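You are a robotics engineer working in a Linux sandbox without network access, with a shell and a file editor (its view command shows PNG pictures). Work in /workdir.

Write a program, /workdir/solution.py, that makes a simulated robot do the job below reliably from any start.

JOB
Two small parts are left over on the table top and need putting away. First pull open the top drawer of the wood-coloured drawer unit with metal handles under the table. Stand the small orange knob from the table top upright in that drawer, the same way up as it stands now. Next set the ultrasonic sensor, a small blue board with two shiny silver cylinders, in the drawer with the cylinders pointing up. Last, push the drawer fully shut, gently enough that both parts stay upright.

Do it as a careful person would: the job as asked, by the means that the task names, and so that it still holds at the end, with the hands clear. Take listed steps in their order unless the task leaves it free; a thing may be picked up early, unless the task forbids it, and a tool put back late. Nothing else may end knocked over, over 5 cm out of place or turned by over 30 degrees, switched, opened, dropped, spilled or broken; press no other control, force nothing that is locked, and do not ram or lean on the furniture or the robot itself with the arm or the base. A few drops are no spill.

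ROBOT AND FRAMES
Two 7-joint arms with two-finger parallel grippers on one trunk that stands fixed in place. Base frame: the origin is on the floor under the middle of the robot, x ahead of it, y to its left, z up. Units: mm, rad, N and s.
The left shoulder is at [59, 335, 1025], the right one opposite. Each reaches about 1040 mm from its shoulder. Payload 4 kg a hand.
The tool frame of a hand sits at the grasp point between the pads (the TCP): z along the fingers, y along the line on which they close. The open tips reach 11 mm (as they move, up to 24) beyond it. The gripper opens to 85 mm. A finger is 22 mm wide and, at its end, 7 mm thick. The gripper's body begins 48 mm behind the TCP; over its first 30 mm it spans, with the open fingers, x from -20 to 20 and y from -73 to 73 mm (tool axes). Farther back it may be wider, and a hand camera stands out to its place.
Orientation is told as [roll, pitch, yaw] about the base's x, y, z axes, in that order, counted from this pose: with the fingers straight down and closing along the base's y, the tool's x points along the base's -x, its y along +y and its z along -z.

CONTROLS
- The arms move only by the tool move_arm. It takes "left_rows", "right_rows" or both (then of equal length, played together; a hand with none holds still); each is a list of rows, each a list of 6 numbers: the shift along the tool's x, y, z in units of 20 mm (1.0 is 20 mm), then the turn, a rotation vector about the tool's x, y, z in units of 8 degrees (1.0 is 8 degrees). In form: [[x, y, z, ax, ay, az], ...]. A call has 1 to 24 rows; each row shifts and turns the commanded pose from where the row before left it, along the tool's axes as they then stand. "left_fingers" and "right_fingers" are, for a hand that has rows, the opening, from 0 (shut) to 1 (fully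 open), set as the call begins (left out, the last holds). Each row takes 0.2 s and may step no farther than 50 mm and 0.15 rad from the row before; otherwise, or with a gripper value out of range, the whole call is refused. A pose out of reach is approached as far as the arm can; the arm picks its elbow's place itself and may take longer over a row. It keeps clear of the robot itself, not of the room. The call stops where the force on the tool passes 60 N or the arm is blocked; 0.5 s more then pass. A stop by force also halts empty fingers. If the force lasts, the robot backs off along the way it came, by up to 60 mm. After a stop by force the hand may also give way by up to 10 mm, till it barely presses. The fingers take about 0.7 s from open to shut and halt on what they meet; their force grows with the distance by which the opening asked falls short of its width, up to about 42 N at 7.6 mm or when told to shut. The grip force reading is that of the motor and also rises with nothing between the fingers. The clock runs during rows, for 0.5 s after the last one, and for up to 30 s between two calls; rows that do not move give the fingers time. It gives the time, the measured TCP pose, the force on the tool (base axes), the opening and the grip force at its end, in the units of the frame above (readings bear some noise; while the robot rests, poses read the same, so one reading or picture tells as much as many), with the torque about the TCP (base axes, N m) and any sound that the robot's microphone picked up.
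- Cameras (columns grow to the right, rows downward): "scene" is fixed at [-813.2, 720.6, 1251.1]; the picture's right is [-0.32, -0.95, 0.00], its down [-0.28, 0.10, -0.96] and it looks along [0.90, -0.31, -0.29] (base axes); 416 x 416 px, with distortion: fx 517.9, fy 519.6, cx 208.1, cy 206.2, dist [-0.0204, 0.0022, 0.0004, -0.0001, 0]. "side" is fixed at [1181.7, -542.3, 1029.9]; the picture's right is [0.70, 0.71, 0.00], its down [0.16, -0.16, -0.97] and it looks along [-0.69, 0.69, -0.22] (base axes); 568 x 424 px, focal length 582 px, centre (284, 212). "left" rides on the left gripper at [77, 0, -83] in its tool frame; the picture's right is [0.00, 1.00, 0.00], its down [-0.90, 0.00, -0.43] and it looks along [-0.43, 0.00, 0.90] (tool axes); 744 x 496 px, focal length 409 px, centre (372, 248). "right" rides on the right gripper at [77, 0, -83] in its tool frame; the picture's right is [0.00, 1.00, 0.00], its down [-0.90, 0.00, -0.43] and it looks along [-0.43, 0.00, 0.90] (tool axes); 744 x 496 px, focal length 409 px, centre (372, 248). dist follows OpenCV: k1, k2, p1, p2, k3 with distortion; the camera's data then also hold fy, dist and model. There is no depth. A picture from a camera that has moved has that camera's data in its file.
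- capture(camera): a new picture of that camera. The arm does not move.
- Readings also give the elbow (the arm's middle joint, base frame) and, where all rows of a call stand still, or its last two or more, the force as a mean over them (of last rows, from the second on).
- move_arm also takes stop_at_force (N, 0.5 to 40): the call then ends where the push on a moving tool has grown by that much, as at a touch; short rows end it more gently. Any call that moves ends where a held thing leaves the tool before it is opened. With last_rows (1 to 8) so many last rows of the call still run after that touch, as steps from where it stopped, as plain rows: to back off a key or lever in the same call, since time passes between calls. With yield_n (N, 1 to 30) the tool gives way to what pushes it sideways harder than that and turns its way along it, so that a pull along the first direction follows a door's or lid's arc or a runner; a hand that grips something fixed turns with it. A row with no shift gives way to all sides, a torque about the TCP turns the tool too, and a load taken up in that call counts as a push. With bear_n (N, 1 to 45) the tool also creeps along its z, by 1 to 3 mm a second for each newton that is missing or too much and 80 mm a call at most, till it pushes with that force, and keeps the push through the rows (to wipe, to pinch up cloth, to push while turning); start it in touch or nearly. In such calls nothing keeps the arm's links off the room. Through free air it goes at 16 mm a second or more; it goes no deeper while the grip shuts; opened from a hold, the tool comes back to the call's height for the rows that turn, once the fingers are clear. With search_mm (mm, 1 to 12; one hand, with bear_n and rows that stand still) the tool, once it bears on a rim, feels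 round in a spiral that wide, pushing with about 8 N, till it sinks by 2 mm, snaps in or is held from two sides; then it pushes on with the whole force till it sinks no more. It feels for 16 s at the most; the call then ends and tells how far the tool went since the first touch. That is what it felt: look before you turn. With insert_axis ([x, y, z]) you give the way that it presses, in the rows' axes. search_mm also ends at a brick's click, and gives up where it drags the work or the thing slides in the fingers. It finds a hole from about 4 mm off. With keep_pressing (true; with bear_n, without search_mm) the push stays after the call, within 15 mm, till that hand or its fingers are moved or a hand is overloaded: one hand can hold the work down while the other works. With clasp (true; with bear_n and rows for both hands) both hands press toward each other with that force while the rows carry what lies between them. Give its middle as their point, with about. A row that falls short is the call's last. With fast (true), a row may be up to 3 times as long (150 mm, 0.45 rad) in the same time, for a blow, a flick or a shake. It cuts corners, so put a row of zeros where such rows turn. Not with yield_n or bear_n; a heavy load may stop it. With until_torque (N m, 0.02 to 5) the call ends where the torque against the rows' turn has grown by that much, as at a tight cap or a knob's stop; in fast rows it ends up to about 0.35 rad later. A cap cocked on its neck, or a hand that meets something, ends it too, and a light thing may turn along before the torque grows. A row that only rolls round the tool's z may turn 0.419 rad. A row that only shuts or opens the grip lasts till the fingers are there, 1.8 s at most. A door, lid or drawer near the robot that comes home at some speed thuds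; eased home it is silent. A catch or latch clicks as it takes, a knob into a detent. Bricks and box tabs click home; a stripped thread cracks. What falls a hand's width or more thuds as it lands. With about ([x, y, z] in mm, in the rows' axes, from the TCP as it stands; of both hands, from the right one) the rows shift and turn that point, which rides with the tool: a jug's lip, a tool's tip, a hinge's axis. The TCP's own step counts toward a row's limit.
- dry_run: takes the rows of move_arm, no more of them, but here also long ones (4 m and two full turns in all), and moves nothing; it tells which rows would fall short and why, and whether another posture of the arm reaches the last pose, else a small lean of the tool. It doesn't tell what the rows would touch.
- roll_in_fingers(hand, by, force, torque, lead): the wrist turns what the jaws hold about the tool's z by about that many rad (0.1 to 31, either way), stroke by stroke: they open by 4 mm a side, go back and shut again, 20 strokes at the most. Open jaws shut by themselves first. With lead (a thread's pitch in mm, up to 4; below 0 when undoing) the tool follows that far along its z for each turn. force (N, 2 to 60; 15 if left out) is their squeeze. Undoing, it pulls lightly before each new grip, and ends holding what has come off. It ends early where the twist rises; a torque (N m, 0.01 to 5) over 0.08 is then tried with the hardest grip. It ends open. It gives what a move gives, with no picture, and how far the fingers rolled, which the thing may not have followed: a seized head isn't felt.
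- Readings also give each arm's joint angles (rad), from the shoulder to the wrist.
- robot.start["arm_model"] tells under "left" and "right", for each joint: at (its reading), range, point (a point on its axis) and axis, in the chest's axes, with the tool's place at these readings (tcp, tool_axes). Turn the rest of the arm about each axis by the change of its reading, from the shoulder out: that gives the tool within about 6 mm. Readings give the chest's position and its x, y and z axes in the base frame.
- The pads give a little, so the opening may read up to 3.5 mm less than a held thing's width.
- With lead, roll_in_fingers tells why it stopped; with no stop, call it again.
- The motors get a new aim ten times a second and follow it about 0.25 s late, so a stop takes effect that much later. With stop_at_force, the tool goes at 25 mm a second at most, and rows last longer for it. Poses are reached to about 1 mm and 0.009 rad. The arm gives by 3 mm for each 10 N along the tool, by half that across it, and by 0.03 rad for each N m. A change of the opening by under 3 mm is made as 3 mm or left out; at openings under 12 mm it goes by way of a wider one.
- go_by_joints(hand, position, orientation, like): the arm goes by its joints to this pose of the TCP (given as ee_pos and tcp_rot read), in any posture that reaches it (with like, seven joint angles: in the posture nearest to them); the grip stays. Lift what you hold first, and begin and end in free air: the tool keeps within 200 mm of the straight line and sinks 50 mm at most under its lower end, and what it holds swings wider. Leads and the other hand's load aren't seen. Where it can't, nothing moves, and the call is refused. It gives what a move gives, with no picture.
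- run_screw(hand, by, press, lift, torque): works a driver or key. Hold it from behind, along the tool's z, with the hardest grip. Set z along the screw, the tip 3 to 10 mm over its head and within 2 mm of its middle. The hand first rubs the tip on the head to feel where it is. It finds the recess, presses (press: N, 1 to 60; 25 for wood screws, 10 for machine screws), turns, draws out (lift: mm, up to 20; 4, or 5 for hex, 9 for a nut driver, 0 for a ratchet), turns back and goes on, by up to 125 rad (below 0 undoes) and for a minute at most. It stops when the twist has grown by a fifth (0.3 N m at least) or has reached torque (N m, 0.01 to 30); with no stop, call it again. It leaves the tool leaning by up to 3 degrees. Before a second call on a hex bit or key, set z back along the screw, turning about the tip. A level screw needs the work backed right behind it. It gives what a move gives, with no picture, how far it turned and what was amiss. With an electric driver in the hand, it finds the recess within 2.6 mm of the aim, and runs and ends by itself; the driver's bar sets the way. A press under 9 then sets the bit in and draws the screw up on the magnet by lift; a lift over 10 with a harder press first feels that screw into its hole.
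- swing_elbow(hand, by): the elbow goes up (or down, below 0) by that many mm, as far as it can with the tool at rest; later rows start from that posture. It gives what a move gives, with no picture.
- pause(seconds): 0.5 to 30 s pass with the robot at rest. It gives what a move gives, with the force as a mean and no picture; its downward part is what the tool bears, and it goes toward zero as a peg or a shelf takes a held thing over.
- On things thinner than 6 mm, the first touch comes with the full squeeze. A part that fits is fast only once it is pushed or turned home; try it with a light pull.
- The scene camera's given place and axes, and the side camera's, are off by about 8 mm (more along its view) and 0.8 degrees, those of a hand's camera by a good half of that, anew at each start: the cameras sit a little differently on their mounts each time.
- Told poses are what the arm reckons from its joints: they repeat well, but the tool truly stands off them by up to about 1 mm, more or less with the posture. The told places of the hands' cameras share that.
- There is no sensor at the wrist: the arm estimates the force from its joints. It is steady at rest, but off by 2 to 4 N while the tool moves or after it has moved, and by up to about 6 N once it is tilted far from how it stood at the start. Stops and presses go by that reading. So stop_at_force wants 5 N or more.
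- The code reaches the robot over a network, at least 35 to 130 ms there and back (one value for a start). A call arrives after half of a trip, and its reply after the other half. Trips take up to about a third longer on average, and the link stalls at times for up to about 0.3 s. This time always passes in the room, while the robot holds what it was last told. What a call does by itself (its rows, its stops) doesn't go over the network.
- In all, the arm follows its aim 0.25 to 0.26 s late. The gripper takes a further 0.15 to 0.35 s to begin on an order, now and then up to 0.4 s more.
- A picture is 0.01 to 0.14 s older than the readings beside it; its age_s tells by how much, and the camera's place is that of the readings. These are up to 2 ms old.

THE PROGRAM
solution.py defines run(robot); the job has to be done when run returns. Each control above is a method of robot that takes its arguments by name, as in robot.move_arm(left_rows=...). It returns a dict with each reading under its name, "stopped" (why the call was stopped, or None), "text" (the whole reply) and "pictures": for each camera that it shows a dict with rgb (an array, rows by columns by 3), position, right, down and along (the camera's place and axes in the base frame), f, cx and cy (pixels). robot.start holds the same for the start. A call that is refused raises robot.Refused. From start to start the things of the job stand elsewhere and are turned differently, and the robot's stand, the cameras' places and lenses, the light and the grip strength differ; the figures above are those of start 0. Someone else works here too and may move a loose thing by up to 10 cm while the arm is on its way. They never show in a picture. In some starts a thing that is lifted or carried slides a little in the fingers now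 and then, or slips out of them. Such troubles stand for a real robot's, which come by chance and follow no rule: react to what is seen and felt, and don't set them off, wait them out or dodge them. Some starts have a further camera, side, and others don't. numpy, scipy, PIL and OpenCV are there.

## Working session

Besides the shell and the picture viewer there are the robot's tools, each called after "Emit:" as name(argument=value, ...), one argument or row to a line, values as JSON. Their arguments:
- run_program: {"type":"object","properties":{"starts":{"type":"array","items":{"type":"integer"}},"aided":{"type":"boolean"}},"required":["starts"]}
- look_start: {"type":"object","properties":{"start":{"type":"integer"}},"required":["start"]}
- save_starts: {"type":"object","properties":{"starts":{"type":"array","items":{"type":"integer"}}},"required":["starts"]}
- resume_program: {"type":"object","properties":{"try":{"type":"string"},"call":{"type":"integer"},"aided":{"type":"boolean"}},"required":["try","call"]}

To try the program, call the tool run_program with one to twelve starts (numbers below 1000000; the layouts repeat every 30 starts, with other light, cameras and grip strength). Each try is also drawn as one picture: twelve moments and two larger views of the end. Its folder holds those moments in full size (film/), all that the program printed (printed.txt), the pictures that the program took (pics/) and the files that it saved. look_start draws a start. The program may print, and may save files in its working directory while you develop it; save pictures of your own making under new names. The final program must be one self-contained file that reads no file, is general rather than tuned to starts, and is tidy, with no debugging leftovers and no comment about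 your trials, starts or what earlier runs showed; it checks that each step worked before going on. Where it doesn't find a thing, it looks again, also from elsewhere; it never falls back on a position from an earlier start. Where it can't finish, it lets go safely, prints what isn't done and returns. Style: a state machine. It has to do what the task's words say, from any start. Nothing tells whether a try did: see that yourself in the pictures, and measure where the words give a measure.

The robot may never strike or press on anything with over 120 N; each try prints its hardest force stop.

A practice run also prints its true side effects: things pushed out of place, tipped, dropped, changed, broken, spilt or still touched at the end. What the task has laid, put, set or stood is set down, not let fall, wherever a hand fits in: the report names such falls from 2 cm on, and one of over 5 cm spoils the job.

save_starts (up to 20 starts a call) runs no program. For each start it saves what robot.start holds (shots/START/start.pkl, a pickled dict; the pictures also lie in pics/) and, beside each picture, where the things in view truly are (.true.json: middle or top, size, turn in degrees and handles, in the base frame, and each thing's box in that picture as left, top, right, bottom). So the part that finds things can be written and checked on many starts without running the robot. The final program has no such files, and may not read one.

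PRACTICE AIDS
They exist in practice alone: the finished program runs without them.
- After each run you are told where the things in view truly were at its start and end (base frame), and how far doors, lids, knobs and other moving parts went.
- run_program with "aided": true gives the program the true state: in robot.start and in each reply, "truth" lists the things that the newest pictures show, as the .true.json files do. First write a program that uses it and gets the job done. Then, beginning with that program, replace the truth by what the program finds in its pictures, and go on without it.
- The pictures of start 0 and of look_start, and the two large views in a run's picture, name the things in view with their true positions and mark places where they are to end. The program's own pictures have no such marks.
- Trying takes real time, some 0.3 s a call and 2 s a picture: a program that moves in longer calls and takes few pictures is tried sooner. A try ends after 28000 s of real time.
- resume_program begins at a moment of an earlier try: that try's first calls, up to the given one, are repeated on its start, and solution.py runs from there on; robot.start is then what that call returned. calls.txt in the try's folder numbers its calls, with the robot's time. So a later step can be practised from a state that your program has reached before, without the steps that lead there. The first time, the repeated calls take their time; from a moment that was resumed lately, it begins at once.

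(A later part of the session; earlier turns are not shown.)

```bash
cd /workdir/dev; cat p4_job.py
```

```text
# ---------------------------------------------------------------- the job

class Job:
    """A state machine. Each state is a method that returns the next state, or raises Trouble."""

    USUAL_TABLE_HEIGHT = 750.0      # only to aim the first views; the height is then measured
    CARRY_HEIGHT = 40.0
    VISITS = 12                     # of one state for one part, before the job is given up

    def __init__(self, robot):
        self.robot = robot
        self.room = Room()
        self.arms = Arms(robot, self.room)
        self.mounts = {hand: np.zeros(6) for hand in HANDS}
        self.hands = []             # those whose cameras have been measured
        self.hand = HANDS[0]        # the one at work
        self.overview = []          # the table as it was at first
        self.patch = None           # the surface round the part that is to be taken
        self.parts = make_parts()
        self.stroke = None
        self.grasp = None
        self.place = None
        self.failed_grasps = []
        self.failed_places = []
        self.empty = []             # where the fingers have closed on nothing
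        self.on_handle = False
        self.holding = False
        self.opened = False
        self.shut = False
        self.visits = Counter()

    @property
    def table(self):
        return self.room.table

    @property
    def drawer(self):
        return self.room.drawer

    @property
    def part(self):
        """The first part that is not yet put away, or None."""
        return next((part for part in self.parts if not part.stowed), None)

    def run(self):
        state = self.find_table
        while state:
            key = (state.__name__, self.part and self.part.name)
            self.visits[key] += 1
            if self.visits[key] > self.VISITS:
                state = self.give_up
            try:
                state = state()
            except (Trouble, self.robot.Refused) as trouble:
                print(f"{state.__name__}: {trouble}")
                state = self.recover

    # ------------------------------------------------------------ looking

    def picture(self, hand, shots=None):
        shots = shots or self.robot.capture(camera=hand)["pictures"]
        return Picture(shots[hand], self.mounts[hand], self.arms.position(hand),
                       self.arms.axes(hand), self.arms.opening(hand))

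    def use(self, hand):
        self.arms.park(OTHER[hand])
        self.hand = hand

    def look(self, aim, lean, distance, azimuth=None, roll=0.0, hands=None):
        """A picture of a place, by the nearest hand that can take it. Lean and roll are in degrees."""
        def remoteness(hand):
            return np.linalg.norm(self.arms.model[hand].shoulder - aim) - 100 * (hand == self.hand)

        for hand in sorted(hands or self.hands, key=remoteness):
            toward = azimuth_of(aim - self.arms.model[hand].shoulder) if azimuth is None else azimuth
            pose = self.arms.viewpoint(hand, aim, toward, np.radians(lean), np.radians(roll), distance)
            if pose:
                self.use(hand)
                self.arms.travel(hand, *pose)
                if self.arms.opening(hand) < 60:
                    self.arms.grip(hand, 70)
                return self.picture(hand)
        return None

    def in_drawer(self, foot):
        return foot[2] < self.table.top - 50

    def was_bare(self, foot, reach):
        """Whether the first views of the table showed nothing round this place."""
        return min(patch.clutter(level_grid(foot, reach, 5.0)) for patch in self.overview) < 0.03

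    def may_lie(self, part, foot):
        """Whether a likeness of the tipped part here cannot be put down to something else."""
        others = self.empty + [other.seen.foot for other in self.parts if other.seen and other is not part]
        if any(np.linalg.norm(foot - other) < 30 for other in others):
            return False
        return self.in_drawer(foot) or np.linalg.norm(foot - self.grasp.foot) < 60 or self.was_bare(foot, 15)

    def spot(self, part, picture, centre, reach, tipped=False):
        """The best sighting of a part near a place on the table or in the drawer, or None."""
        if not picture:
            return None
        in_drawer = self.in_drawer(centre)
        patch = Patch(picture, centre if in_drawer else np.append(centre[:2], self.table.top), reach)

        def supported(seen):
            return self.drawer.covers(seen.foot) if in_drawer else 0 < self.table.depth(seen.foot) < 450

        found = list(filter(supported, part.find(patch)))
        if tipped and not found:
            found = [seen for seen in filter(supported, part.find_tipped(patch)) if self.may_lie(part, seen.foot)]
        return max(found, key=lambda seen: seen.score, default=None)

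    def drawer_middle(self):
        """The middle of as much of the drawer's floor as is out from under the table."""
        return self.drawer.point((Drawer.INSIDE_FRONT - self.table.depth(self.drawer.handle)) / 2, 0.0)

    def spots(self):
        """(cost, foot) for places in the drawer and, dearer, for bare places on the table over it."""
        spots = []
        for behind, aside in product(range(120, 260, 15), range(-100, 101, 25)):
            foot = self.drawer.point(behind, aside)
            spots.append((0.01 * max(self.table.depth(foot) + 40, 0) + 0.003 * abs(abs(aside) - 50), foot))
        middle = self.drawer.shut @ self.table.left
        for depth, along in product((55, 100), range(-120, 241, 60)):
            foot = self.table.point(depth, middle + along)
            if self.was_bare(foot, 45):
                spots.append((8 + 0.003 * abs(along), foot))
        taken = [part.seen.foot for part in self.parts if part.seen and part is not self.part]
        taken += [place.foot for place in self.failed_places]
        return [(cost, foot) for cost, foot in spots if all(np.linalg.norm(foot - other) > 85 for other in taken)]

    # ------------------------------------------------------------ states: the table and the drawer

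    def find_table(self):
        if self.visits["find_table", self.part.name] == 1:
            pictures = [self.picture(hand, self.robot.start["pictures"]) for hand in HANDS]
        else:
            pictures = []
            for hand, turn in product(HANDS, (-0.7, 0.0, 0.7)):
                aim = self.arms.model[hand].shoulder * [1, 0.5, 0] + 650 * heading(turn)
                pictures.append(self.look(aim + self.USUAL_TABLE_HEIGHT * UP, 45, 480, hands=[hand]))
        self.room.table = find_edge([picture for picture in pictures if picture], self.USUAL_TABLE_HEIGHT)
        if not self.table:
            raise Trouble("the table's edge is not in sight")
        return self.measure_table

    def measure_table(self):
        """Three views by each hand that reaches the table give its height and the cameras' mounts."""
        heights, self.hands, self.overview = [], [], []
        shift = (0, 120, -120)[(self.visits["measure_table", self.part.name] - 1) % 3]
        for hand in HANDS:
            shoulder = self.arms.model[hand].shoulder
            if self.table.depth(shoulder) < -800:
                continue
            along, away = shoulder @ self.table.left, 100 - self.table.depth(shoulder)
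            inboard = np.sign(self.table.ahead - along)
            along += inboard * np.sqrt(max(650 ** 2 - away ** 2, 130 ** 2))
            for further in (shift, shift + 150):
                aim = self.table.point(100, along + inboard * further)
                pictures = [self.look(aim, lean, distance, roll=roll, hands=[hand])
                            for lean, roll, distance in ((55, 0, 400), (20, 80, 320), (20, -80, 320))]
                height = all(pictures) and calibrate(pictures, self.table, aim)
                if height:
                    heights.append(height)
                    self.hands.append(hand)
                    self.overview += [Patch(picture, np.append(aim[:2], height), 1) for picture in pictures]
                    break
        if not heights or np.ptp(heights) > 8:
            raise Trouble("the views of the table do not agree on its height")
        self.table.top = float(np.mean(heights))
        self.room.table = fit_edge([patch.picture for patch in self.overview], self.table) or self.table
        return self.find_handle

    def top_handle(self, aim, lean, distance):
        picture = self.look(aim, lean, distance, self.table.azimuth)
        return next(iter(find_handles(picture, self.table)), None) if picture else None

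    def find_handle(self):
        """Looks along under the table for the highest handle, then nearer till two views agree."""
        if self.drawer:
            aims = [self.drawer.handle] * 2
        else:
            aims = [self.table.point(100, self.table.ahead / 3 + along, -250)
                    for along in (-100, -350, 150, -600, 400)]
        for aim in aims:
            bar = self.top_handle(aim, 60, 400)
            for lean, distance in ((75, 240), (62, 300), (70, 270)):
                if bar is None:
                    break
                before, bar = bar, self.top_handle(bar, lean, distance)
                if bar is not None and np.linalg.norm(bar - before) < 8:
                    return self.note_handle((2 * bar + before) / 3)
        raise Trouble("the top drawer's handle is not in sight")

    def note_handle(self, bar):
        if self.stroke and self.drawer.pulled > 0:
            self.drawer.pulled = max((self.drawer.shut - bar) @ self.table.inward, 0.0)
            self.drawer.shut = bar + self.table.inward * self.drawer.pulled
        else:
            self.room.drawer = Drawer(self.table, bar)
            self.stroke = plan_stroke(self.arms, self.drawer, self.hands)
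        return self.shut_drawer if self.opened else self.open_drawer

    def take_handle(self):
        arms, stroke, pulled = self.arms, self.stroke, self.drawer.pulled
        self.use(stroke.hand)
        way = stroke.poses() if pulled < stroke.length / 2 else stroke.poses()[::-1]
        arms.travel(self.hand, *stroke.pose(pulled, 80), then=way[1:])
        arms.grip(self.hand, 36)
        self.on_handle = True
        if arms.feel(self.hand, *stroke.pose(pulled), step=6, force=12):
            raise Trouble("the fingers met something on their way to the handle")
        arms.grip(self.hand, 0)
        self.check_handle()

    def check_handle(self):
        if not 7 < self.arms.opening(self.hand) < 16:
            raise Trouble("the handle is not in the fingers")

    def draw(self, pulled, step):
        """Moves the held drawer till it stands out by this much."""
        try:
            self.arms.slide(self.hand, *self.stroke.pose(pulled), step=step)
        finally:
            self.drawer.pulled = (self.drawer.shut - self.arms.position(self.hand)) @ self.table.inward
        self.check_handle()

    def leave_handle(self):
        self.arms.grip(self.hand, 30)
        self.on_handle = False
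        self.back_away(70)

    def back_away(self, distance):
        arms = self.arms
        arms.slide(self.hand, arms.position(self.hand) - distance * arms.axes(self.hand)[:, 2])

    def open_drawer(self):
        self.take_handle()
        if self.drawer.pulled < Stroke.FLAT_RUN:
            self.draw(Stroke.FLAT_RUN, 10)
        self.draw(self.stroke.length, 12)
        self.opened = True
        self.leave_handle()
        return self.find_part

    def shut_drawer(self):
        """Pushes slowly, and the last of the way by feel, till the drawer goes no farther."""
        self.take_handle()
        for pulled, step in ((Stroke.FLAT_RUN, 8), (15.0, 6)):
            if self.drawer.pulled > pulled:
                self.draw(pulled, step)
        home = self.arms.feel(self.hand, *self.stroke.pose(-20), step=1.5, force=14)
        self.drawer.pulled = (self.drawer.shut - self.arms.position(self.hand)) @ self.table.inward
        if not home or self.drawer.pulled > 4:
            raise Trouble("the drawer did not come home")
        self.leave_handle()
        return self.check_drawer

    def check_drawer(self):
        """Sees that the drawer has stayed where it was pushed."""
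        for lean, distance in ((75, 240), (62, 300), (70, 270)):
            bar = self.top_handle(self.drawer.handle, lean, distance)
            if bar is not None and np.linalg.norm(bar - self.drawer.shut) < 6:
                self.shut = True
                return self.finish
        raise Trouble("the handle is not seen where the shut drawer has it")

    # ------------------------------------------------------------ states: the parts

    def hints(self, part):
        """Places where the part may be: where it was, then what earlier and new pictures suggest."""
        if part.seen:
            yield part.seen.foot
        else:
            found = [self.spot(part, patch.picture, patch.centre, 350) for patch in self.overview]
            for seen in sorted(filter(None, found), key=lambda seen: -seen.score)[:2]:
                yield seen.foot
        middle = self.drawer.shut @ self.table.left
        table = [self.table.point(160, middle + along) for along in (0, 300, -250, 600)]
        drawer = [self.drawer_middle() + self.table.left * aside for aside in (-70, 70) if part.handled]
        places = drawer + table if part.seen and self.in_drawer(part.seen.foot) else table[:1] + drawer + table[1:]
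        for lean, place in product((25, 45), places):
            in_drawer = self.in_drawer(place)
            picture = self.look(place, lean, 280 if in_drawer else 360)
            seen = self.spot(part, picture, place, 170 if in_drawer else 330, tipped=part.handled)
            if seen:
                yield seen.foot

    def find_part(self):
        """Follows each hint till the part is seen from straight above."""
        part = self.part
        for hint in self.hints(part):
            for _ in range(3):
                picture = self.look(hint, 25, 220 if part.handled else 270)
                seen = self.spot(part, picture, hint, 150, tipped=part.handled)
                if not seen:
                    break
                if np.linalg.norm(seen.foot - hint) < (50 if seen.lie == "upright" else 15):
                    part.seen, self.patch = seen, Patch(picture, seen.foot, 1)
                    return self.plan_part
                hint = seen.foot
        print(f"The {part.name} is nowhere to be seen.")
        return self.give_up

    def plan_part(self):
        """Chooses the next move. A part that fell upright into the drawer is set down anew if that is safe."""
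        part = self.part
        standing = part.seen.lie == "upright" and self.in_drawer(part.seen.foot)
        move = None
        if not standing or (part.fell and not self.failed_grasps):
            move = plan_move(self.arms, part, self.patch, self.hands, self.spots(), self.failed_grasps)
        if standing and (not move or move[0].gap(self.room) < 15):
            part.stowed = True
            return self.check_parts
        if not move:
            print(f"No hand can take the {part.name} where it is.")
            return self.give_up
        self.grasp, self.place = move
        return self.approach_part

    def follow_part(self, tolerance):
        """Looks whether the part is still before the fingers, and aims the grasp at it anew."""
        part, grasp = self.part, self.grasp
        seen = self.spot(part, self.picture(self.hand), part.seen.foot, 45)
        turn = seen and wrap(2 * (seen.azimuth - part.seen.azimuth)) / 2
        if not seen or np.linalg.norm(seen.foot - part.seen.foot) > tolerance or abs(turn) > 0.15:
            raise Trouble(f"the {part.name} is not seen where it was")
        part.seen = seen
        grasp.foot, grasp.azimuth = seen.foot, grasp.azimuth + turn

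    def approach_part(self):
        arms, grasp = self.arms, self.grasp
        self.use(grasp.hand)
        self.failed_grasps.append(grasp)
        arms.travel(self.hand, *grasp.pose(back=110), then=[grasp.pose()])
        arms.grip(self.hand, grasp.opening)
        upright = self.part.seen.lie == "upright"
        if upright:
            self.follow_part(12)
        arms.slide(self.hand, *grasp.pose(up=15, back=12))
        if upright:
            self.follow_part(6)
        return self.take_part

    def take_part(self):
        """Feels for the surface on both sides of the part, rises a little, grips and lifts."""
        arms, grasp = self.arms, self.grasp
        touched = arms.feel(self.hand, *grasp.pose(up=-24), step=2.2)
        height = arms.position(self.hand)[2] - grasp.pose()[0][2] + grasp.touch_down()
        if not touched or height > 5:
            raise Trouble("the fingers did not come down on the bare surface")
        arms.slide(self.hand, *grasp.pose(up=height))
        width = arms.grip(self.hand, 0)
        if abs(width - grasp.width) > 4.5:
            arms.grip(self.hand, grasp.opening)
            self.empty += [grasp.foot] * (width < 5)
            raise Trouble(f"the fingers closed to {width:.0f} mm, which is not the {self.part.name}")
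        self.failed_grasps, self.empty = [], []
        self.holding = self.part.handled = True
        arms.slide(self.hand, *grasp.pose(up=self.CARRY_HEIGHT), step=10)
        return self.carry_part

    def check_hold(self):
        if self.arms.opening(self.hand) < 10:
            raise Trouble(f"the {self.part.name} is no longer in the fingers")

    def carry_part(self):
        """Carries the part low over the table, and past its edge only where the drawer lies below."""
        arms, place = self.arms, self.place
        self.check_hold()
        here = arms.position(self.hand)
        descending = self.in_drawer(place.foot) and not self.in_drawer(here)
        way = [place.pose(back=130) if descending else place.pose(up=self.CARRY_HEIGHT), place.pose()]
        aside = self.drawer.local(here)[1]
        if descending and abs(aside) > 130:
            foot = self.table.point(50, self.drawer.shut @ self.table.left + 70 * np.sign(aside))
            stop = replace(place, foot=foot).pose(up=self.CARRY_HEIGHT)
            if np.isfinite(arms.posture(self.hand, [stop, *way])[1]):
                arms.travel(self.hand, *stop, then=way, carrying=True)
        arms.travel(self.hand, *way[0], then=way[1:], carrying=True)
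        self.check_hold()
        return self.set_part_down

    def set_part_down(self):
        """Lowers the part till it stands on the surface, and only then lets go."""
        arms, place, part = self.arms, self.place, self.part
        upright = part.seen.lie == "upright"
        self.failed_places.append(place)
        arms.slide(self.hand, *place.pose(up=10 if upright else 22, back=10))
        touched = arms.feel(self.hand, *place.pose(up=-18), step=2.2)
        self.check_hold()
        if not touched or arms.position(self.hand)[2] > place.pose(up=14 if upright else 22)[0][2]:
            raise Trouble(f"the {part.name} did not come to stand")
        self.failed_places.pop()
        arms.grip(self.hand, min(arms.opening(self.hand) + 18, place.opening + 2))
        self.holding = part.fell = False
        part.seen = Sighting(place.foot, 0.0)
        part.stowed = upright and self.in_drawer(place.foot)
        self.back_away(130)
        return self.check_parts if part.stowed else self.find_part

    def check_parts(self):
        """Sees that all that has been put away stands upright in the drawer."""
        picture = self.picture(self.hand)
        for part in self.parts:
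            if part.stowed:
                seen = self.spot(part, picture, part.seen.foot, 60)
                for lean, distance in ((25, 260), (40, 300)):
                    seen = seen or self.spot(part, self.look(part.seen.foot, lean, distance), part.seen.foot, 100)
                part.seen, part.stowed = seen or part.seen, bool(seen)
        return self.find_part if self.part else self.shut_drawer

    # ------------------------------------------------------------ states: endings and mishaps

    def recover(self):
        """Frees the hand and takes the job up again at the step that failed."""
        arms = self.arms
        if self.on_handle:
            self.leave_handle()
            return self.find_handle
        if self.holding and arms.grip(self.hand, 0) < 10:
            self.holding, self.part.fell = False, True
            below = arms.position(self.hand)
            over_table = self.table.depth(below) > 0 and not self.in_drawer(below)
            self.part.seen = Sighting(np.append(below[:2], self.table.top) if over_table
                                      else self.drawer_middle(), 0.0)
        if self.table and arms.clearance(self.hand, arms.joints(self.hand)) < 30:
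            self.back_away(70)
        if self.holding:
            self.place = plan_place(arms, self.place, self.spots())[1] or self.place
            return self.carry_part
        if not self.table:
            return self.find_table
        if not self.hands:
            return self.measure_table
        if self.opened and self.part:
            return self.find_part
        return self.find_handle

    def give_up(self):
        """Sets down what is held, lets go and stands clear."""
        arms = self.arms
        try:
            if self.on_handle:
                self.leave_handle()
            if self.holding:
                arms.feel(self.hand, arms.position(self.hand) - 350 * UP, step=4)
                arms.grip(self.hand, arms.opening(self.hand) + 18)
                self.back_away(70)
        except (Trouble, self.robot.Refused) as trouble:
            print(f"give_up: {trouble}")
        return self.finish()

    def finish(self):
        for hand in (self.hand, OTHER[self.hand]):
            try:
                self.arms.park(hand)
            except (Trouble, self.robot.Refused) as trouble:
                print(f"finish: {trouble}")
        steps = [("opening the drawer", self.opened),
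                 *((f"putting the {part.name} away", part.stowed) for part in self.parts),
                 ("shutting the drawer", self.shut)]
        undone = [step for step, done in steps if not done]
        print("Not done: " + ", ".join(undone) + "." if undone else "The job is done.")


def run(robot):
    Job(robot).run()
```

```bash
cd /workdir/dev; cat p1a_pics.py p1b_handle.py p1c_parts.py
```

```text
# ---------------------------------------------------------------- pictures

class Picture:
    """A hand camera's picture. The mount holds that camera's measured shift and turn."""

    def __init__(self, shot, mount, tool_position, tool_frame, opening):
        self.rgb = np.asarray(shot["rgb"], np.float32)
        self.mount = mount
        self.told_position = np.array(shot["position"], float)
        self.told_axes = Rotation.from_matrix(
            np.column_stack([shot["right"], shot["down"], shot["along"]])).as_matrix()
        self.lens = np.array([[shot["f"], 0, shot["cx"] - 0.5], [0, shot["f"], shot["cy"] - 0.5], [0, 0, 1]])
        self.free = np.ones(self.rgb.shape[:2], np.float32)
        inner, tip = opening / 2 - 1.5, tip_reach(opening) + 1.5
        for side in (-1, 1):
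            finger = [(x * half, side * y, z) for x in (-1, 1) for half, y, z in (
                (12, inner, tip), (12, inner + 10, tip), (12, inner, tip - 38))]
            knuckle = [(x * half, side * y, z) for x in (-1, 1) for half, y, z in (
                (13, inner + 2, tip - 20), (16, inner + 16, tip - 20), (21, inner + 40, tip - 48),
                (21, 75, -55), (21, 0, -55))]
            for corners in (finger, knuckle):
                pixels = self.project(tool_position + np.array(corners) @ tool_frame.T)
                cv2.fillConvexPoly(self.free, cv2.convexHull(pixels.astype(np.int32)), 0)

    def pose(self, mount=None):
        mount = self.mount if mount is None else mount
        return (self.told_position + self.told_axes @ mount[:3],
                self.told_axes @ Rotation.from_rotvec(mount[3:]).as_matrix())

    def project(self, points):
        position, axes = self.pose()
        seen = (points - position) @ axes @ self.lens.T
        return np.where(seen[..., 2:] > 5, seen[..., :2] / np.maximum(seen[..., 2:], 5), -1000.0)

    def on_level(self, pixels, height, mount=None):
        """Where the rays through these pixels meet a level plane."""
        position, axes = self.pose(mount)
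        rays = np.column_stack([pixels, np.ones(len(pixels))]) @ np.linalg.inv(self.lens).T @ axes.T
        return position + rays * (height - position[2]) / np.minimum(rays[:, 2:], -1e-3)

    def sample(self, image, points):
        """The image's values at an array of rows of points, and which of the points are in view."""
        pixels = self.project(points).astype(np.float32)
        values = cv2.remap(image, pixels, None, cv2.INTER_LINEAR, borderMode=cv2.BORDER_REPLICATE)
        return values, cv2.remap(self.free, pixels, None, cv2.INTER_LINEAR) > 0.99

    def logs(self, blur):
        return np.log(cv2.GaussianBlur(self.rgb, (0, 0), blur) + 8)

    def warmth(self, blur):
        """High for orange, low for grey and blue, much the same in light and shade."""
        logs = self.logs(blur)
        return logs[..., 0] - logs[..., 2]


def grid(origin, across, down, columns, rows):
    """Points on a plane, at these distances from the origin along two directions."""
    return origin + rows[:, None, None] * down + columns[None, :, None] * across


def level_grid(centre, reach, step):
    steps = np.arange(-reach, reach + step / 2, step)
    return grid(centre, heading(0), heading(-np.pi / 2), steps, steps)


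# ---------------------------------------------------------------- finding the table

def find_edge(pictures, top):
    """The table, from the line where the grey floor gives way to the orange top."""
    points = level_grid(np.array([500.0, 0.0, top]), 1000, 5.0)
    slopes = np.zeros(points.shape[:2] + (2,))
    for picture in pictures:
        warmth, seen = picture.sample(picture.warmth(2.5), points)
        seen = cv2.erode(seen.astype(np.uint8), np.ones((3, 3)))
        down, across = np.gradient(warmth)
        slopes += np.clip(np.stack([across, -down], -1), -0.15, 0.15) * seen[..., None]
    used = slopes.any(-1)
    best = (40.0, None)
    for azimuth in np.radians(np.arange(-75.0, 75.1, 1.0)):
        inward = heading(azimuth)
        bins = np.maximum(points[used] @ inward / 5, 0).astype(int)
        rise = np.convolve(np.bincount(bins, slopes[used] @ inward[:2], 100), np.ones(8), "same") * 5
        rise[:50] = 0
        if rise.max() > best[0]:
            best = (rise.max(), Table(top, inward, 5.0 * rise.argmax()))
    return best[1] and fit_edge(pictures, best[1])


def fit_edge(pictures, table):
    """Fits the edge finely. From outside, the lower side of the top is what stands out."""
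    depths, found = np.arange(-45.0, 45.0), []
    for picture in pictures:
        level = -Table.THICKNESS if table.depth(picture.pose()[0]) < 0 else 0.0
        along = picture.pose()[0] @ table.left + np.arange(-500.0, 500.0, 2.0)
        points = grid(table.point(0, 0, level), table.inward, table.left, depths, along)
        warmth, seen = picture.sample(picture.warmth(1.2), points)
        slope = np.gradient(cv2.GaussianBlur(warmth, (9, 9), 2), axis=1)
        clear = seen[:, 25:-25].all(1) & ((slope * seen).max(1) > 0.025)
        found.append(np.column_stack([along, depths[(slope * seen).argmax(1)]])[clear])
    along, depth = np.vstack(found).T
    if len(along) < 60:
        return None
    offset, skew = least_squares(lambda line: line[0] + line[1] * along - depth,
                                 [np.median(depth), 0.0], loss="cauchy", f_scale=3.0).x
    inward = unit(table.inward - skew * table.left)
    return Table(table.top, inward, table.point(offset, 0) @ inward)


def calibrate(pictures, table, aim):
    """Measures one camera's mount, and returns the table's height, from views of the same grain."""
    sift, found = cv2.SIFT_create(2500, contrastThreshold=0.015), []
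    points = level_grid(aim, 330, 0.9)
    for picture in pictures:
        grey, seen = picture.sample(picture.logs(0.6)[..., 1], points)
        grain = np.clip(128 + 400 * (grey - cv2.GaussianBlur(grey, (0, 0), 12)), 0, 255).astype(np.uint8)
        warmth = picture.sample(picture.warmth(1.5), points)[0]
        seen &= table.depth(points) > 0
        if not seen.any():
            return None
        wood = seen & (warmth > 0.6 * np.median(warmth[seen]))
        keys, marks = sift.detectAndCompute(grain, cv2.erode(wood.astype(np.uint8), np.ones((13, 13))))
        spots = np.array([key.pt for key in keys]).reshape(-1, 2)
        places = points[0, 0] + spots @ [points[0, 1] - points[0, 0], points[1, 0] - points[0, 0]]
        found.append((picture, places, marks))
    pairs = []
    for (a, at_a, marks_a), (b, at_b, marks_b) in combinations(found, 2):
        if min(len(at_a), len(at_b)) < 20:
            continue
        matches = np.array([(m.queryIdx, m.trainIdx) for m, n in cv2.BFMatcher().knnMatch(marks_a, marks_b, 2)
                            if m.distance < 0.85 * n.distance], int).reshape(-1, 2)
        from_a, from_b = at_a[matches[:, 0]], at_b[matches[:, 1]]
        near = np.linalg.norm(from_a - from_b, axis=1) < 90
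        if near.sum() < 12:
            continue
        from_a, from_b = from_a[near], from_b[near]
        flat = cv2.findHomography(from_a[:, :2], from_b[:, :2], cv2.RANSAC, 1.5)[1].ravel() > 0
        if flat.sum() >= 12:
            pairs.append((a, a.project(from_a[flat]), b, b.project(from_b[flat])))
    if len(pairs) < 2:
        return None

    def misfit(x):
        gaps = [(a.on_level(in_a, x[6], x[:6]) - b.on_level(in_b, x[6], x[:6]))[:, :2].ravel()
                * np.sqrt(min(1.0, 25 / len(in_a))) for a, in_a, b, in_b in pairs]
        return np.concatenate(gaps + [x[:3] / 8, x[3:6] / 0.016])

    fit = least_squares(misfit, np.append(np.zeros(6), table.top), loss="soft_l1", f_scale=0.5,
                        x_scale=[1, 1, 1, 0.003, 0.003, 0.003, 1])
    pictures[0].mount[:] = fit.x[:6]
    return fit.x[6]


# ---------------------------------------------------------------- finding the handle

def find_handles(picture, table):
    """The middles of the metal bars under the table, highest first. A bar's length gives its distance."""
    step, camera = 0.002, picture.pose()[0]
    dips, sides = np.arange(0.0, 1.7, step), np.arange(-1.0, 1.0, step)

    def ray(dip, side):
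        return np.stack(np.broadcast_arrays(np.cos(dip), side, -np.sin(dip)), -1) @ table.axes.T

    warmth, seen = picture.sample(picture.warmth(1.0), camera + 300 * ray(dips[:, None], sides))
    without_posts = cv2.morphologyEx(warmth, cv2.MORPH_CLOSE, np.ones((1, 41)))
    grey = cv2.morphologyEx(without_posts, cv2.MORPH_BLACKHAT, np.ones((35, 1))) * seen
    bars = []
    for x, y, width, height, area in cv2.connectedComponentsWithStats((grey > 0.15).astype(np.uint8))[2][1:]:
        around = np.s_[max(y - 2, 0):y + height + 2, max(x - 8, 0):x + width + 8]
        if width < 80 or not 10 < width ** 2 / area < 45 or not seen[around].all():
            continue
        patch = grey[around]
        profile = patch.max(0)
        first = np.argmax(profile > np.median(profile[8:28]) / 2) - 0.5
        last = len(profile) - 0.5 - np.argmax(profile[::-1] > np.median(profile[-28:-8]) / 2)
        weights = np.minimum(patch, np.median(profile) / 2).sum(1)
        distance = Drawer.BAR_LENGTH / ((last - first) * step) + Drawer.BAR_RADIUS
        middle = camera + distance * ray(np.average(dips[around[0]], weights=weights),
                                         sides[around[1]][0] + (first + last) / 2 * step)
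        if table.depth(middle) < 200 and 100 < middle[2] < table.top - 60:
            bars.append(middle)
    return sorted(bars, key=lambda middle: -middle[2])


# ---------------------------------------------------------------- finding the parts

LIKENESS = 0.46
TIPPED_LIKENESS = 0.29


@dataclass
class Sighting:
    foot: np.ndarray        # the middle of the part where it stands
    score: float            # how like the part it is, up to 1
    azimuth: float = 0.0    # across the sensor's board; of a part on its side, where its top points
    lie: str = "upright"    # or "on its side", or "upside down"


def spokes(count):
    return turn_z(np.arange(count) * 2 * np.pi / count)[..., 0]


def roundness(across, along):
    """From changes of colour across and along a rim: near 1 on a true rim, near 0 elsewhere."""
    across, along = (np.sqrt(np.einsum("...i,...i", step, step)) for step in (across, along))
    return (across - along) / (across + along + 0.04)


def edge_field(image, faint):
    """The direction of the edges as two images, its angle doubled so that its sign does not count."""
    down, across = np.gradient(image, axis=(0, 1))
    strength = (across ** 2 + down ** 2).sum(-1) + faint ** 2
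    return np.array([cv2.GaussianBlur(term.sum(-1) / strength, (0, 0), 0.9)
                     for term in (across ** 2 - down ** 2, 2 * across * down)])


def correlate(image, kernel):
    return cv2.filter2D(image, -1, kernel)


class Patch:
    """Part of a level surface as one picture shows it; circles are given as (height, radius)."""

    def __init__(self, picture, centre, reach):
        self.picture, self.centre = picture, centre
        self.feet = level_grid(centre, reach, 1.0)
        pixels_per_mm = picture.lens[0, 0] / np.linalg.norm(picture.pose()[0] - centre)
        self.logs = picture.logs(max(0.6, 0.4 * pixels_per_mm))
        self.bare = np.median(picture.sample(self.logs, level_grid(centre, 60, 4.0))[0], axis=(0, 1))

    def search(self, height, radius, least, count):
        """The feet of the clearest circles of one size."""
        logs, seen = self.picture.sample(self.logs, self.feet + height * UP)
        down, across = (1.6 * slope for slope in np.gradient(logs, axis=(0, 1)))
        score = np.zeros(seen.shape, np.float32)
        for x, y, _ in spokes(20)[:10].astype(np.float32):
            rim = roundness(x * across + y * down, x * down - y * across) * seen
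            for shift in (radius, -radius):
                score += cv2.warpAffine(rim, np.array([[1, 0, shift * x], [0, 1, shift * y]], float),
                                        seen.shape[::-1]) / 20
        peak = (score == cv2.dilate(score, np.ones((11, 11)))) & (score > least) & seen
        return self.feet[peak][np.argsort(-score[peak])[:count]]

    def rim(self, feet, height, radius):
        """How clearly a circle shows over each of these feet."""
        out = spokes(32)
        points = feet[:, None] + height * UP + radius * out
        steps = []
        for direction in (0.8 * out, 0.8 * np.cross(UP, out)):
            (a, seen), (b, _) = (self.picture.sample(self.logs, points + side * direction) for side in (1, -1))
            steps.append((a - b) * seen[..., None])
        return roundness(*steps).mean(1)

    def fit(self, foot, circles):
        """The foot near this one over which the circles show best."""
        feet = level_grid(foot, 3.0, 0.5).reshape(-1, 3)
        scores = np.mean([self.rim(feet, *circle) for circle in circles], 0)
        return Sighting(feet[scores.argmax()].copy(), float(scores.max()))

    def colours(self, foot, height, radius):
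        """The logs of red, green and blue round a circle."""
        return self.picture.sample(self.logs, foot + height * UP + radius * spokes(24)[None])[0][0]

    def clutter(self, points):
        """The share of these points where the colour is not that of the bare surface."""
        logs, seen = self.picture.sample(self.logs, points)
        tint = np.linalg.norm(np.diff(logs - self.bare, axis=-1), axis=-1)
        return float(np.mean(np.where(seen, np.clip((tint - 0.2) / 0.2, 0, 1), 0.3)))

    def sketch(self, solids):
        """(points, painted) solids at the patch's middle as the camera would see them, as a small image.

        Its channels are the normal (doubled on bare metal), the area covered and the area painted.
        """
        sight = self.centre - self.picture.pose()[0]
        image = np.zeros((5, 213, 213), np.float32)
        for points, painted in sorted(solids, key=lambda solid: -solid[0].mean(0) @ sight):
            flat = (points - np.outer(points[:, 2], sight / sight[2]))[:, :2] * [1, -1]
            corners, hull = np.round(3 * flat + 106).astype(np.int32), ConvexHull(points)
            for face, normal in zip(hull.simplices, hull.equations[:, :3]):
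                if normal @ sight < 0:
                    for channel, value in zip(image, (*(normal * (2 - painted)), 1, painted)):
                        cv2.fillConvexPoly(channel, corners[face], float(value))
        return image.reshape(5, 71, 3, 71, 3).mean((2, 4)).transpose(1, 2, 0)

    def match(self, shapes, paint):
        """Where any of some (solids, sighting) pairs fits: by its paint and its edges along and across."""
        logs, seen = self.picture.sample(self.logs, self.feet)
        edges, paints = edge_field(logs, 0.08) * seen, paint(logs - self.bare) * seen
        scores = []
        for solids, sighting in shapes:
            sketch = self.sketch(solids)
            outline = edge_field(cv2.GaussianBlur(sketch, (0, 0), 0.5), 0.2)
            whole, painted = sketch[..., 3], sketch[..., 4]
            window = cv2.dilate(whole, cv2.getStructuringElement(cv2.MORPH_ELLIPSE, (9, 9)))
            across = outline[0] * np.cos(2 * sighting.azimuth) > outline[1] * np.sin(2 * sighting.azimuth)
            agreement = np.prod([np.maximum(sum(map(correlate, edges, outline * half)), 0)
                                 for half in (across, ~across)], 0)
            energy = (outline ** 2).sum() * correlate((edges ** 2).sum(0) + 0.1, window)
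            colour = 1 - (painted.sum() + correlate(paints, window - 2 * painted)) / whole.sum()
            scores.append(2 * np.sqrt(agreement / energy * np.maximum(colour, 0)))
        best = np.max(scores, 0) * cv2.erode(seen.astype(np.uint8), np.ones((15, 15)))
        peaks = (best == cv2.dilate(best, np.ones((31, 31)))) & (best > TIPPED_LIKENESS)
        return [replace(shapes[index][1], foot=foot, score=float(score))
                for index, foot, score in zip(np.argmax(scores, 0)[peaks], self.feet[peaks], best[peaks])]


def find_knobs(patch):
    """Upright knobs: a smooth disc, orange or glaring, over a wider skirt."""
    found = []
    for foot in patch.search(15.0, 6.7, 0.25, 30):
        knob = patch.fit(foot, [(15.0, 6.7), (15.0, 6.9), (2.0, 10.0)])
        knob.score = min(knob.score, float(patch.rim(knob.foot[None], 15.0, 6.8)[0]))
        middle, top, around = (np.median(patch.colours(knob.foot, *circle), axis=0)
                               for circle in ((15.0, 1.5), (15.0, 4.0), (0.0, 20.0)))
        (red, green, blue), contrast = top, top - around
        smooth = np.abs(middle - top).max() < 0.1
        stands_out = contrast[0] > 0.08 or contrast[0] - contrast[2] > 0.5
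        orange = red - blue > 0.5 and 0.15 < red - green < 0.9
        glaring = contrast[0] > 0.2 and red > 5.4
        if knob.score > LIKENESS and smooth and stands_out and (orange or glaring):
            found.append(knob)
    return found


def find_sensors(patch):
    """Upright sensors: two bright rings side by side, each round a grey mesh."""
    rings = []
    for foot in patch.search(16.0, 6.0, 0.25, 30):
        ring = patch.fit(foot, [(16.0, 6.0), (16.0, 8.0)])
        mesh, metal = (patch.colours(ring.foot, 16.0, radius).mean(0) for radius in (4.0, 7.1))
        if ring.score > LIKENESS and mesh[0] - mesh[2] < 0.7 and metal[2] > mesh[2]:
            rings.append(ring)
    return [Sighting((a.foot + b.foot) / 2, (a.score + b.score) / 2, azimuth_of(np.cross(UP, a.foot - b.foot)))
            for a, b in combinations(rings, 2) if abs(np.linalg.norm(a.foot - b.foot) - 26.0) < 2.5]


def frustum(centre, low, high):
    """Points round an upright solid of revolution whose ends are given as (height, radius)."""
    return np.vstack([centre + height * UP + radius * spokes(24) for height, radius in (low, high)])


@dataclass
class Part:
    name: str
    find: object            # finds it in a patch where it stands upright
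    solids: list            # its shape as convex solids: (points, whether it has the paint)
    paint: object           # how much a colour, told against the bare surface, is its paint: 0 to 1
    side_tilt: float        # how far it has turned when it lies on its side
    width: float            # along its y
    depth: float            # along its x; None if it is round
    seen: Sighting = None
    handled: bool = False
    fell: bool = False
    stowed: bool = False

    def find_tipped(self, patch):
        """Finds it in a patch where it lies in any other way."""
        shapes = []
        for lie, tilt, count in (("on its side", self.side_tilt, 36),
                                 ("upside down", np.pi, 18 if self.depth else 1)):
            corners = np.vstack([points for points, _ in self.solids]) @ turn_y(tilt).T
            foot = np.append((corners.min(0) + corners.max(0))[:2] / 2, corners[:, 2].min())
            for azimuth in np.radians(10) * np.arange(count):
                solids = [((points @ turn_y(tilt).T - foot) @ turn_z(azimuth).T, painted)
                          for points, painted in self.solids]
                shapes.append((solids, Sighting(None, 0.0, azimuth, lie)))
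        return patch.match(shapes, self.paint)


def make_parts():
    origin, aside = np.zeros(3), 13 * heading(np.pi / 2)
    knob = [(frustum(origin, (3.5, 7.9), (15.0, 6.8)), True), (frustum(origin, (0.0, 10.0), (3.5, 10.0)), True)]
    sensor = [(np.array(list(product((-10, 10), (-22.5, 22.5), (2.2, 3.8)))), True),
              *((frustum(centre, (4.0, 8.0), (16.0, 8.0)), False) for centre in (aside, -aside))]

    def orange(tint):
        warmer = tint[..., 0] - tint[..., 2]
        return np.clip(np.maximum(warmer / 0.7, (tint[..., 0] + warmer) / 0.3), 0, 1)

    def dark_blue(tint):
        return np.clip(-tint[..., 0] / 0.8, 0, 1) * np.clip((tint[..., 2] - tint[..., 0]) / 0.3 + 0.3, 0, 1)

    return [Part("knob", find_knobs, knob, orange, np.pi / 2, 20.0, None),
            Part("sensor", find_sensors, sensor, dark_blue, np.radians(101), 43.0, 18.0)]
```

```bash
cd /workdir/dev; cat spy.py drop.py rep.py crop.py mp.py build.sh; cat lib.py | head -80; ls ../runs/015_start44 | head -80
```

```text
# ---- dev logging
import builtins,pickle,time,traceback
def log(*a): builtins.print(*a,file=open('log.txt','a'))
def print(*a): log('!!',*a); builtins.print(*[str(x)[:110] for x in a])
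class Spy:
    def __init__(s,r):
        s.r=r; s.start=r.start; s.Refused=r.Refused; s.last=r.start; s.n=0; s.truth=None
    def __getattr__(s,n):
        def f(**k):
            try: o=getattr(s.r,n)(**k)
            except s.Refused as e: log('   REFUSED',n,str(e)[:100],k.get('position'),k.get('like')); raise
            s.last=o; s.n+=1; s.truth=o.get('truth',s.truth)
            if n in('move_arm','go_by_joints'):
                h=k.get('hand') or ('left' if 'left_rows' in k else 'right')
                log('  ',s.n,n[:2],h[0],o['time_s'],o[h+'_ee_pos'],'F',o[h+'_force'],'op',o[h+'_opening'],o[h+'_grip_force'],'q',np.round(o[h+'_joint angles'],2).tolist(),'dq',round(float(np.abs(np.array(k['like'])-o[h+'_joint angles']).max()),2) if 'like' in k else '',(o['stopped'] or '')[:90],o.get('heard') or '')
            return o
        return f
STATES='find_table measure_table find_handle open_drawer shut_drawer check_drawer find_part plan_part approach_part take_part carry_part set_part_down check_parts recover give_up finish'.split()
class Dev(Job):
    cnt=0; tag=''
    def picture(s,hand,shots=None):
        p=super().picture(hand,shots)
        if not shots:
            pickle.dump(dict(pic=dict(s.robot.last['pictures'][hand]),hand=hand,tag=s.tag,truth=s.robot.last.get('truth'),pos=s.arms.position(hand),axes=s.arms.axes(hand),op=s.arms.opening(hand),mount=s.mounts[hand].copy(),table=s.table and (s.table.top,s.table.inward,s.table.edge)),open(f'c{s.cnt:02d}_{s.tag}.pkl','wb')); log('   pic',s.cnt); s.cnt+=1
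        return p
    def spot(s,part,picture,centre,reach,tipped=False):
        r=super().spot(part,picture,centre,reach,tipped); log('   spot',part.name,np.round(centre),r and (r.foot.round(1).tolist(),round(r.score,2),round(float(np.degrees(r.azimuth))),r.lie)); return r
    def top_handle(s,*a):
        r=super().top_handle(*a); log('   bar',None if r is None else r.round(1)); return r
def traced(name):
    def f(s):
        s.tag=name; g=s.grasp if name=='approach_part' else s.place; t=time.process_time()
        log('STATE',name,(g.hand,g.foot.round().tolist(),round(float(np.degrees(g.azimuth))),round(float(np.degrees(g.lean))),g.width,'gap',round(float(g.gap(s.room)))) if name in('approach_part','set_part_down') else (s.stroke.hand,round(s.stroke.roll),s.stroke.skew,s.stroke.length,s.drawer.shut.round(1)) if name=='open_drawer' else (round(s.table.top,1),round(float(np.degrees(s.table.azimuth)),2),round(s.table.edge,1),s.hands) if name=='find_handle' else '')
        try: return getattr(Job,name)(s)
        finally: log('   cpu',round(time.process_time()-t,1))
    f.__name__=name; return f
for n in STATES: setattr(Dev,n,traced(n))
def run(robot):
    try: Dev(Spy(robot)).run()
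    except Exception: log(traceback.format_exc()); raise
class Drop(Dev):
    """dev: lets the part fall from a random height over the drawer, a few times for each part"""
    drops=Counter(); rng=None
    def set_part_down(s):
        part=s.part; s.rng=s.rng or np.random.default_rng(int(abs(s.place.foot[0])*1000))
        if s.drops[part.name]<DROPS and part.seen.lie=='upright' and s.in_drawer(s.place.foot):
            s.drops[part.name]+=1; s.visits.clear()
            try:
                p=replace(s.place,foot=s.drawer.point(s.rng.uniform(140,200),s.rng.uniform(-90,90)),lean=s.place.lean+s.rng.uniform(-.3,.3)).pose(up=s.rng.uniform(150,310))
                s.arms.travel(s.hand,*p,carrying=True)
            except Trouble as t: log('drop travel',t)
            log('DROP',part.name,s.drawer.local(s.arms.position(s.hand)).round()); s.arms.grip(s.hand,s.arms.opening(s.hand)+8)
            raise Trouble('dropped')
        return Dev.set_part_down(s)
    def plan_part(s):
        part=s.part; t=[t for t in s.robot.truth if part.name in t['name']]
        if t and part.handled: log('TRUE',part.name,s.drawer.local(np.array(t[0]['centre'])).round(),'tilt',t[0]['tilt'],'yaw',t[0]['yaw'],'seen',part.seen.lie,round(part.seen.score,2),round(float(np.degrees(wrap(part.seen.azimuth)))),(part.seen.foot-t[0]['centre']).round()[:2])
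        if part.fell and part.seen.lie=='upright' and s.in_drawer(part.seen.foot) and s.drops[part.name]<DROPS:
            m=plan_move(s.arms,part,s.patch,s.hands,s.spots(),s.failed_grasps)
            if m and len(s.failed_grasps)<2: s.grasp,s.place=m; return s.approach_part
            log('NOMOVE')
        return Dev.plan_part(s)
    def give_up(s):
        log('GIVEUP',[(t['name'],s.drawer.local(np.array(t['centre'])).round(),t.get('tilt')) for t in s.robot.truth if t['name'] in('spare knob','ultrasonic sensor')])
        if len(s.parts)==2 and s.part is s.parts[0]: s.parts=s.parts[1:]; s.failed_grasps=[]; return s.find_part
        return Dev.give_up(s)
DROPS=3
def run(robot):
    try: Drop(Spy(robot)).run()
    except Exception: log(traceback.format_exc()); raise
def print(*a): log('!!',*a)
import sys,glob,pickle,re
for d in sorted(glob.glob(f'/workdir/runs/{sys.argv[1]}_start*')):
    last={}
    for f in sorted(glob.glob(d+'/c*.pkl')):
        for t in pickle.load(open(f,'rb')).get('truth') or []:
            if t['name'] in('spare knob','ultrasonic sensor'): last[t['name'][-6:]]=(t.get('tilt'),t['centre'][2])
    L=open(d+'/log.txt').read().split('\n'); print(d[14:],last,'refused',sum('REFUSED' in l for l in L),'maxcpu',max(float(l.split()[1]) for l in L if l.startswith('   cpu')))
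    prev=''
    for l in L:
        if re.match(r'\s+\d+ (go|mo)',l): prev=l
        if l.startswith('!!') and 'job is done' not in l: print('    ',l[3:70],'@',re.search(r'\[.*?\]',prev).group(0))
        if len(sys.argv)>2 and re.match('STATE (approach|set_part|open)',l): print('      ',l[6:])
        if 'spot' in l and re.search('side|down',l): print('     ',l)
import sys,pickle
from lib import *
def loadp(f):
    o=pickle.load(open(f,'rb')); p=Picture(o['pic'],o.get('mount',np.zeros(6)),o['pos'],o['axes'],o['op'])
    p.truth={t['name']:t for t in o.get('truth') or []}; p.file=f; p.table=o.get('table'); p.tag=o['tag']; return p
if __name__=='__main__':
    ims=[]
    for a in sys.argv[2:]:
        f,n=a.split(':'); p=loadp(glob.glob('/workdir/runs/'+f+'*.pkl')[0])
        t=[t for k,t in p.truth.items() if n in k][0]; px=p.project(np.array(t['centre'],float)).astype(int)
        c=cv2.getRectSubPix(p.rgb,(110,110),(float(px[0]),float(px[1])))
        ims.append(cv2.resize(c,None,fx=3,fy=3,interpolation=cv2.INTER_CUBIC))
    montage(ims,int(sys.argv[1]))
import sys,cv2,numpy as np,pickle
out,cols,sc=sys.argv[1],int(sys.argv[2]),float(sys.argv[3])
ims=[]
for f in sys.argv[4:]:
    im=pickle.load(open(f,'rb'))['pic']['rgb'][:,:,::-1]
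    c=cv2.resize(im,None,fx=sc,fy=sc,interpolation=cv2.INTER_AREA if sc<1 else cv2.INTER_CUBIC)
    p=f.split('/'); cv2.putText(c,p[-2].split('_')[-1]+' '+p[-1][:-4],(5,18),0,0.5,(0,255,255),1); ims.append(c)
while len(ims)%cols: ims.append(np.zeros_like(ims[0]))
cv2.imwrite(out,np.vstack([np.hstack(ims[r:r+cols]) for r in range(0,len(ims),cols)]))
#!/bin/bash
cd /workdir/dev; cat p0_head.py p2_motion.py p1a_pics.py p1b_handle.py p1c_parts.py p3_plan.py p4_job.py "$@" > ../solution.py; python3 -m py_compile ../solution.py && wc -l ../solution.py; python3 -m pyflakes ../solution.py 2>/dev/null
import pickle,glob,json,os,sys,time
src=''.join(open('/workdir/dev/'+f).read() for f in ['p0_head.py','p2_motion.py','p1a_pics.py','p1b_handle.py','p1c_parts.py'] if os.path.exists('/workdir/dev/'+f))
exec(compile(src,'parts','exec'))
def truth(i):
    th={}
    for f in glob.glob(f'/workdir/shots/{i%30}/pics/*.true.json'):
        for t in json.load(open(f))['things']: th.setdefault(t['name'],t)
    return th
def true_handle(i):
    d=truth(i).get('top pedestal drawer') or dict(handles=[[712.,-170,516]],axis=[-1,0,0])
    return np.array(d['handles'][0],float),-unit(np.array(d['axis'],float))
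def true_table(i):
    H,n=true_handle(i); return Table(760.,n,H@n-92)
def start_pics(s,mounts):
    return [Picture(s['pictures'][h],mounts[h],np.array(s[h+'_ee_pos']),Rotation.from_euler('xyz',s[h+'_tcp_rot']).as_matrix()@FINGERS_DOWN,s[h+'_opening']) for h in HANDS]
def load(d,mounts=None):
    mounts=mounts or {h:np.zeros(6) for h in HANDS}; out=[]
    for f in sorted(glob.glob(d+'/c*.pkl')):
        o=pickle.load(open(f,'rb')); p=Picture(o['pic'],mounts[o['hand']],o['pos'],o['axes'],o['op'])
        p.tag=o['tag']; p.hand=o['hand']; p.truth={t['name']:t for t in o.get('truth') or []}; p.file=f; p.tool=(o['pos'],o['axes']); p.op=o['op']; out.append(p)
    return out,mounts
def runs(pat='00[78]'):
    return [(int(d.split('start')[-1]),d) for d in sorted(glob.glob(f'/workdir/runs/{pat}_start*')) if glob.glob(d+'/c*.pkl')]
def montage(ims,cols,out='/workdir/view/a.jpg'):
    ims=[np.clip(i,0,255).astype(np.uint8) for i in ims]; ims=[np.dstack([i]*3) if i.ndim==2 else i for i in ims]
    while len(ims)%cols: ims.append(ims[0]*0)
    cv2.imwrite(out,np.vstack([np.hstack(ims[r:r+cols]) for r in range(0,len(ims),cols)])[:,:,::-1])
c00_measure_table.pkl
c01_measure_table.pkl
c02_measure_table.pkl
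c03_measure_table.pkl
c04_measure_table.pkl
c05_measure_table.pkl
c06_find_handle.pkl
c07_find_handle.pkl
c08_find_part.pkl
c09_approach_part.pkl
c10_approach_part.pkl
c11_find_part.pkl
c12_find_part.pkl
c13_approach_part.pkl
c14_approach_part.pkl
c15_find_part.pkl
c16_find_part.pkl
c17_approach_part.pkl
c18_approach_part.pkl
c19_find_part.pkl
c20_find_part.pkl
c21_find_part.pkl
c22_find_part.pkl
c23_find_part.pkl
c24_find_part.pkl
c25_find_part.pkl
c26_find_part.pkl
c27_find_part.pkl
c28_check_parts.pkl
c29_find_part.pkl
c30_approach_part.pkl
c31_approach_part.pkl
c32_find_part.pkl
c33_find_part.pkl
c34_find_part.pkl
c35_find_part.pkl
c36_find_part.pkl
c37_find_part.pkl
c38_find_part.pkl
c39_find_part.pkl
calls.txt
film
film.png
log.txt
pics
printed.txt
solution.py
```

```bash
cd /workdir; grep -nE "STATE|spot|pic|!!" runs/015_start44/log.txt | tail -60 | cut -c1-170; python3 dev/mp.py view/a.jpg 3 0.6 runs/015_start44/c3[4-9]*.pkl
```

```text
294:   spot knob [ 636. -121.  486.] ([635.5, -121.3, 486.3], 0.64, 0, 'upright')
297:STATE plan_part 
299:STATE check_parts 
300:   pic 28
301:   spot knob [ 635. -121.  486.] ([635.5, -121.3, 486.3], 0.64, 0, 'upright')
303:STATE find_part 
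304:   spot sensor [772. 200. 761.] ([898.4, -79.9, 760.3], 0.72, -92, 'upright')
305:   spot sensor [772. 200. 761.] None
306:   spot sensor [772. 200. 761.] None
307:   spot sensor [ 772. -200.  760.] ([895.7, -81.6, 760.3], 0.69, 87, 'upright')
308:   spot sensor [ 772. -200.  760.] None
309:   spot sensor [ 772. -200.  760.] ([895.5, -81.1, 760.3], 0.57, 85, 'upright')
312:   pic 29
313:   spot sensor [898. -80. 760.] ([896.9, -80.6, 760.3], 0.74, -93, 'upright')
315:STATE plan_part 
317:STATE approach_part ('right', [897.0, -81.0, 760.0], -3, 35, 18.0, 'gap', 31)
320:   pic 30
321:   spot sensor [897. -81. 760.] ([896.4, -80.9, 760.3], 0.72, -93, 'upright')
323:   pic 31
324:   spot sensor [896. -81. 760.] ([897.4, -81.1, 760.3], 0.82, -93, 'upright')
326:STATE take_part 
332:STATE carry_part 
335:!! carry_part: stopped (right hand): the held thing left the tool; the commanded pose is now the measured one
336:STATE recover 
339:STATE find_part 
342:   pic 32
343:   spot sensor [778. -71. 760.] ([761.5, -55.8, 760.3], 0.49, 350, 'on its side')
345:   pic 33
346:   spot sensor [762. -56. 760.] ([762.5, -55.8, 760.3], 0.5, 350, 'on its side')
349:STATE plan_part 
351:STATE approach_part ('right', [762.0, -56.0, 760.0], 350, 25, 43.0, 'gap', 31)
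356:STATE take_part 
362:STATE carry_part 
365:!! carry_part: stopped (right hand): the held thing left the tool; the commanded pose is now the measured one
366:STATE recover 
370:STATE find_part 
373:   pic 34
374:   spot sensor [ 717. -121.  760.] ([727.4, -98.7, 760.3], 0.43, 0, 'on its side')
376:   pic 35
377:   spot sensor [727. -99. 760.] ([727.4, -98.7, 760.3], 0.46, 0, 'on its side')
380:STATE plan_part 
382:STATE approach_part ('right', [727.0, -99.0, 760.0], 0, 25, 43.0, 'gap', 31)
387:STATE take_part 
393:STATE carry_part 
396:!! carry_part: stopped (right hand): the held thing left the tool; the commanded pose is now the measured one
397:STATE recover 
401:STATE find_part 
404:   pic 36
405:   spot sensor [ 688. -168.  760.] None
407:   pic 37
408:   spot sensor [ 831. -171.  760.] ([1017.4, -241.1, 760.3], 0.33, 260, 'on its side')
410:   pic 38
411:   spot sensor [1017. -241.  760.] ([1100.4, -293.1, 760.3], 0.41, 270, 'on its side')
413:   pic 39
414:   spot sensor [1100. -293.  760.] ([1099.4, -294.1, 760.3], 0.39, 270, 'on its side')
417:STATE plan_part 
418:!! No hand can take the sensor where it is.
421:STATE give_up 
422:STATE finish 
424:!! Not done: putting the sensor away, shutting the drawer.
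```

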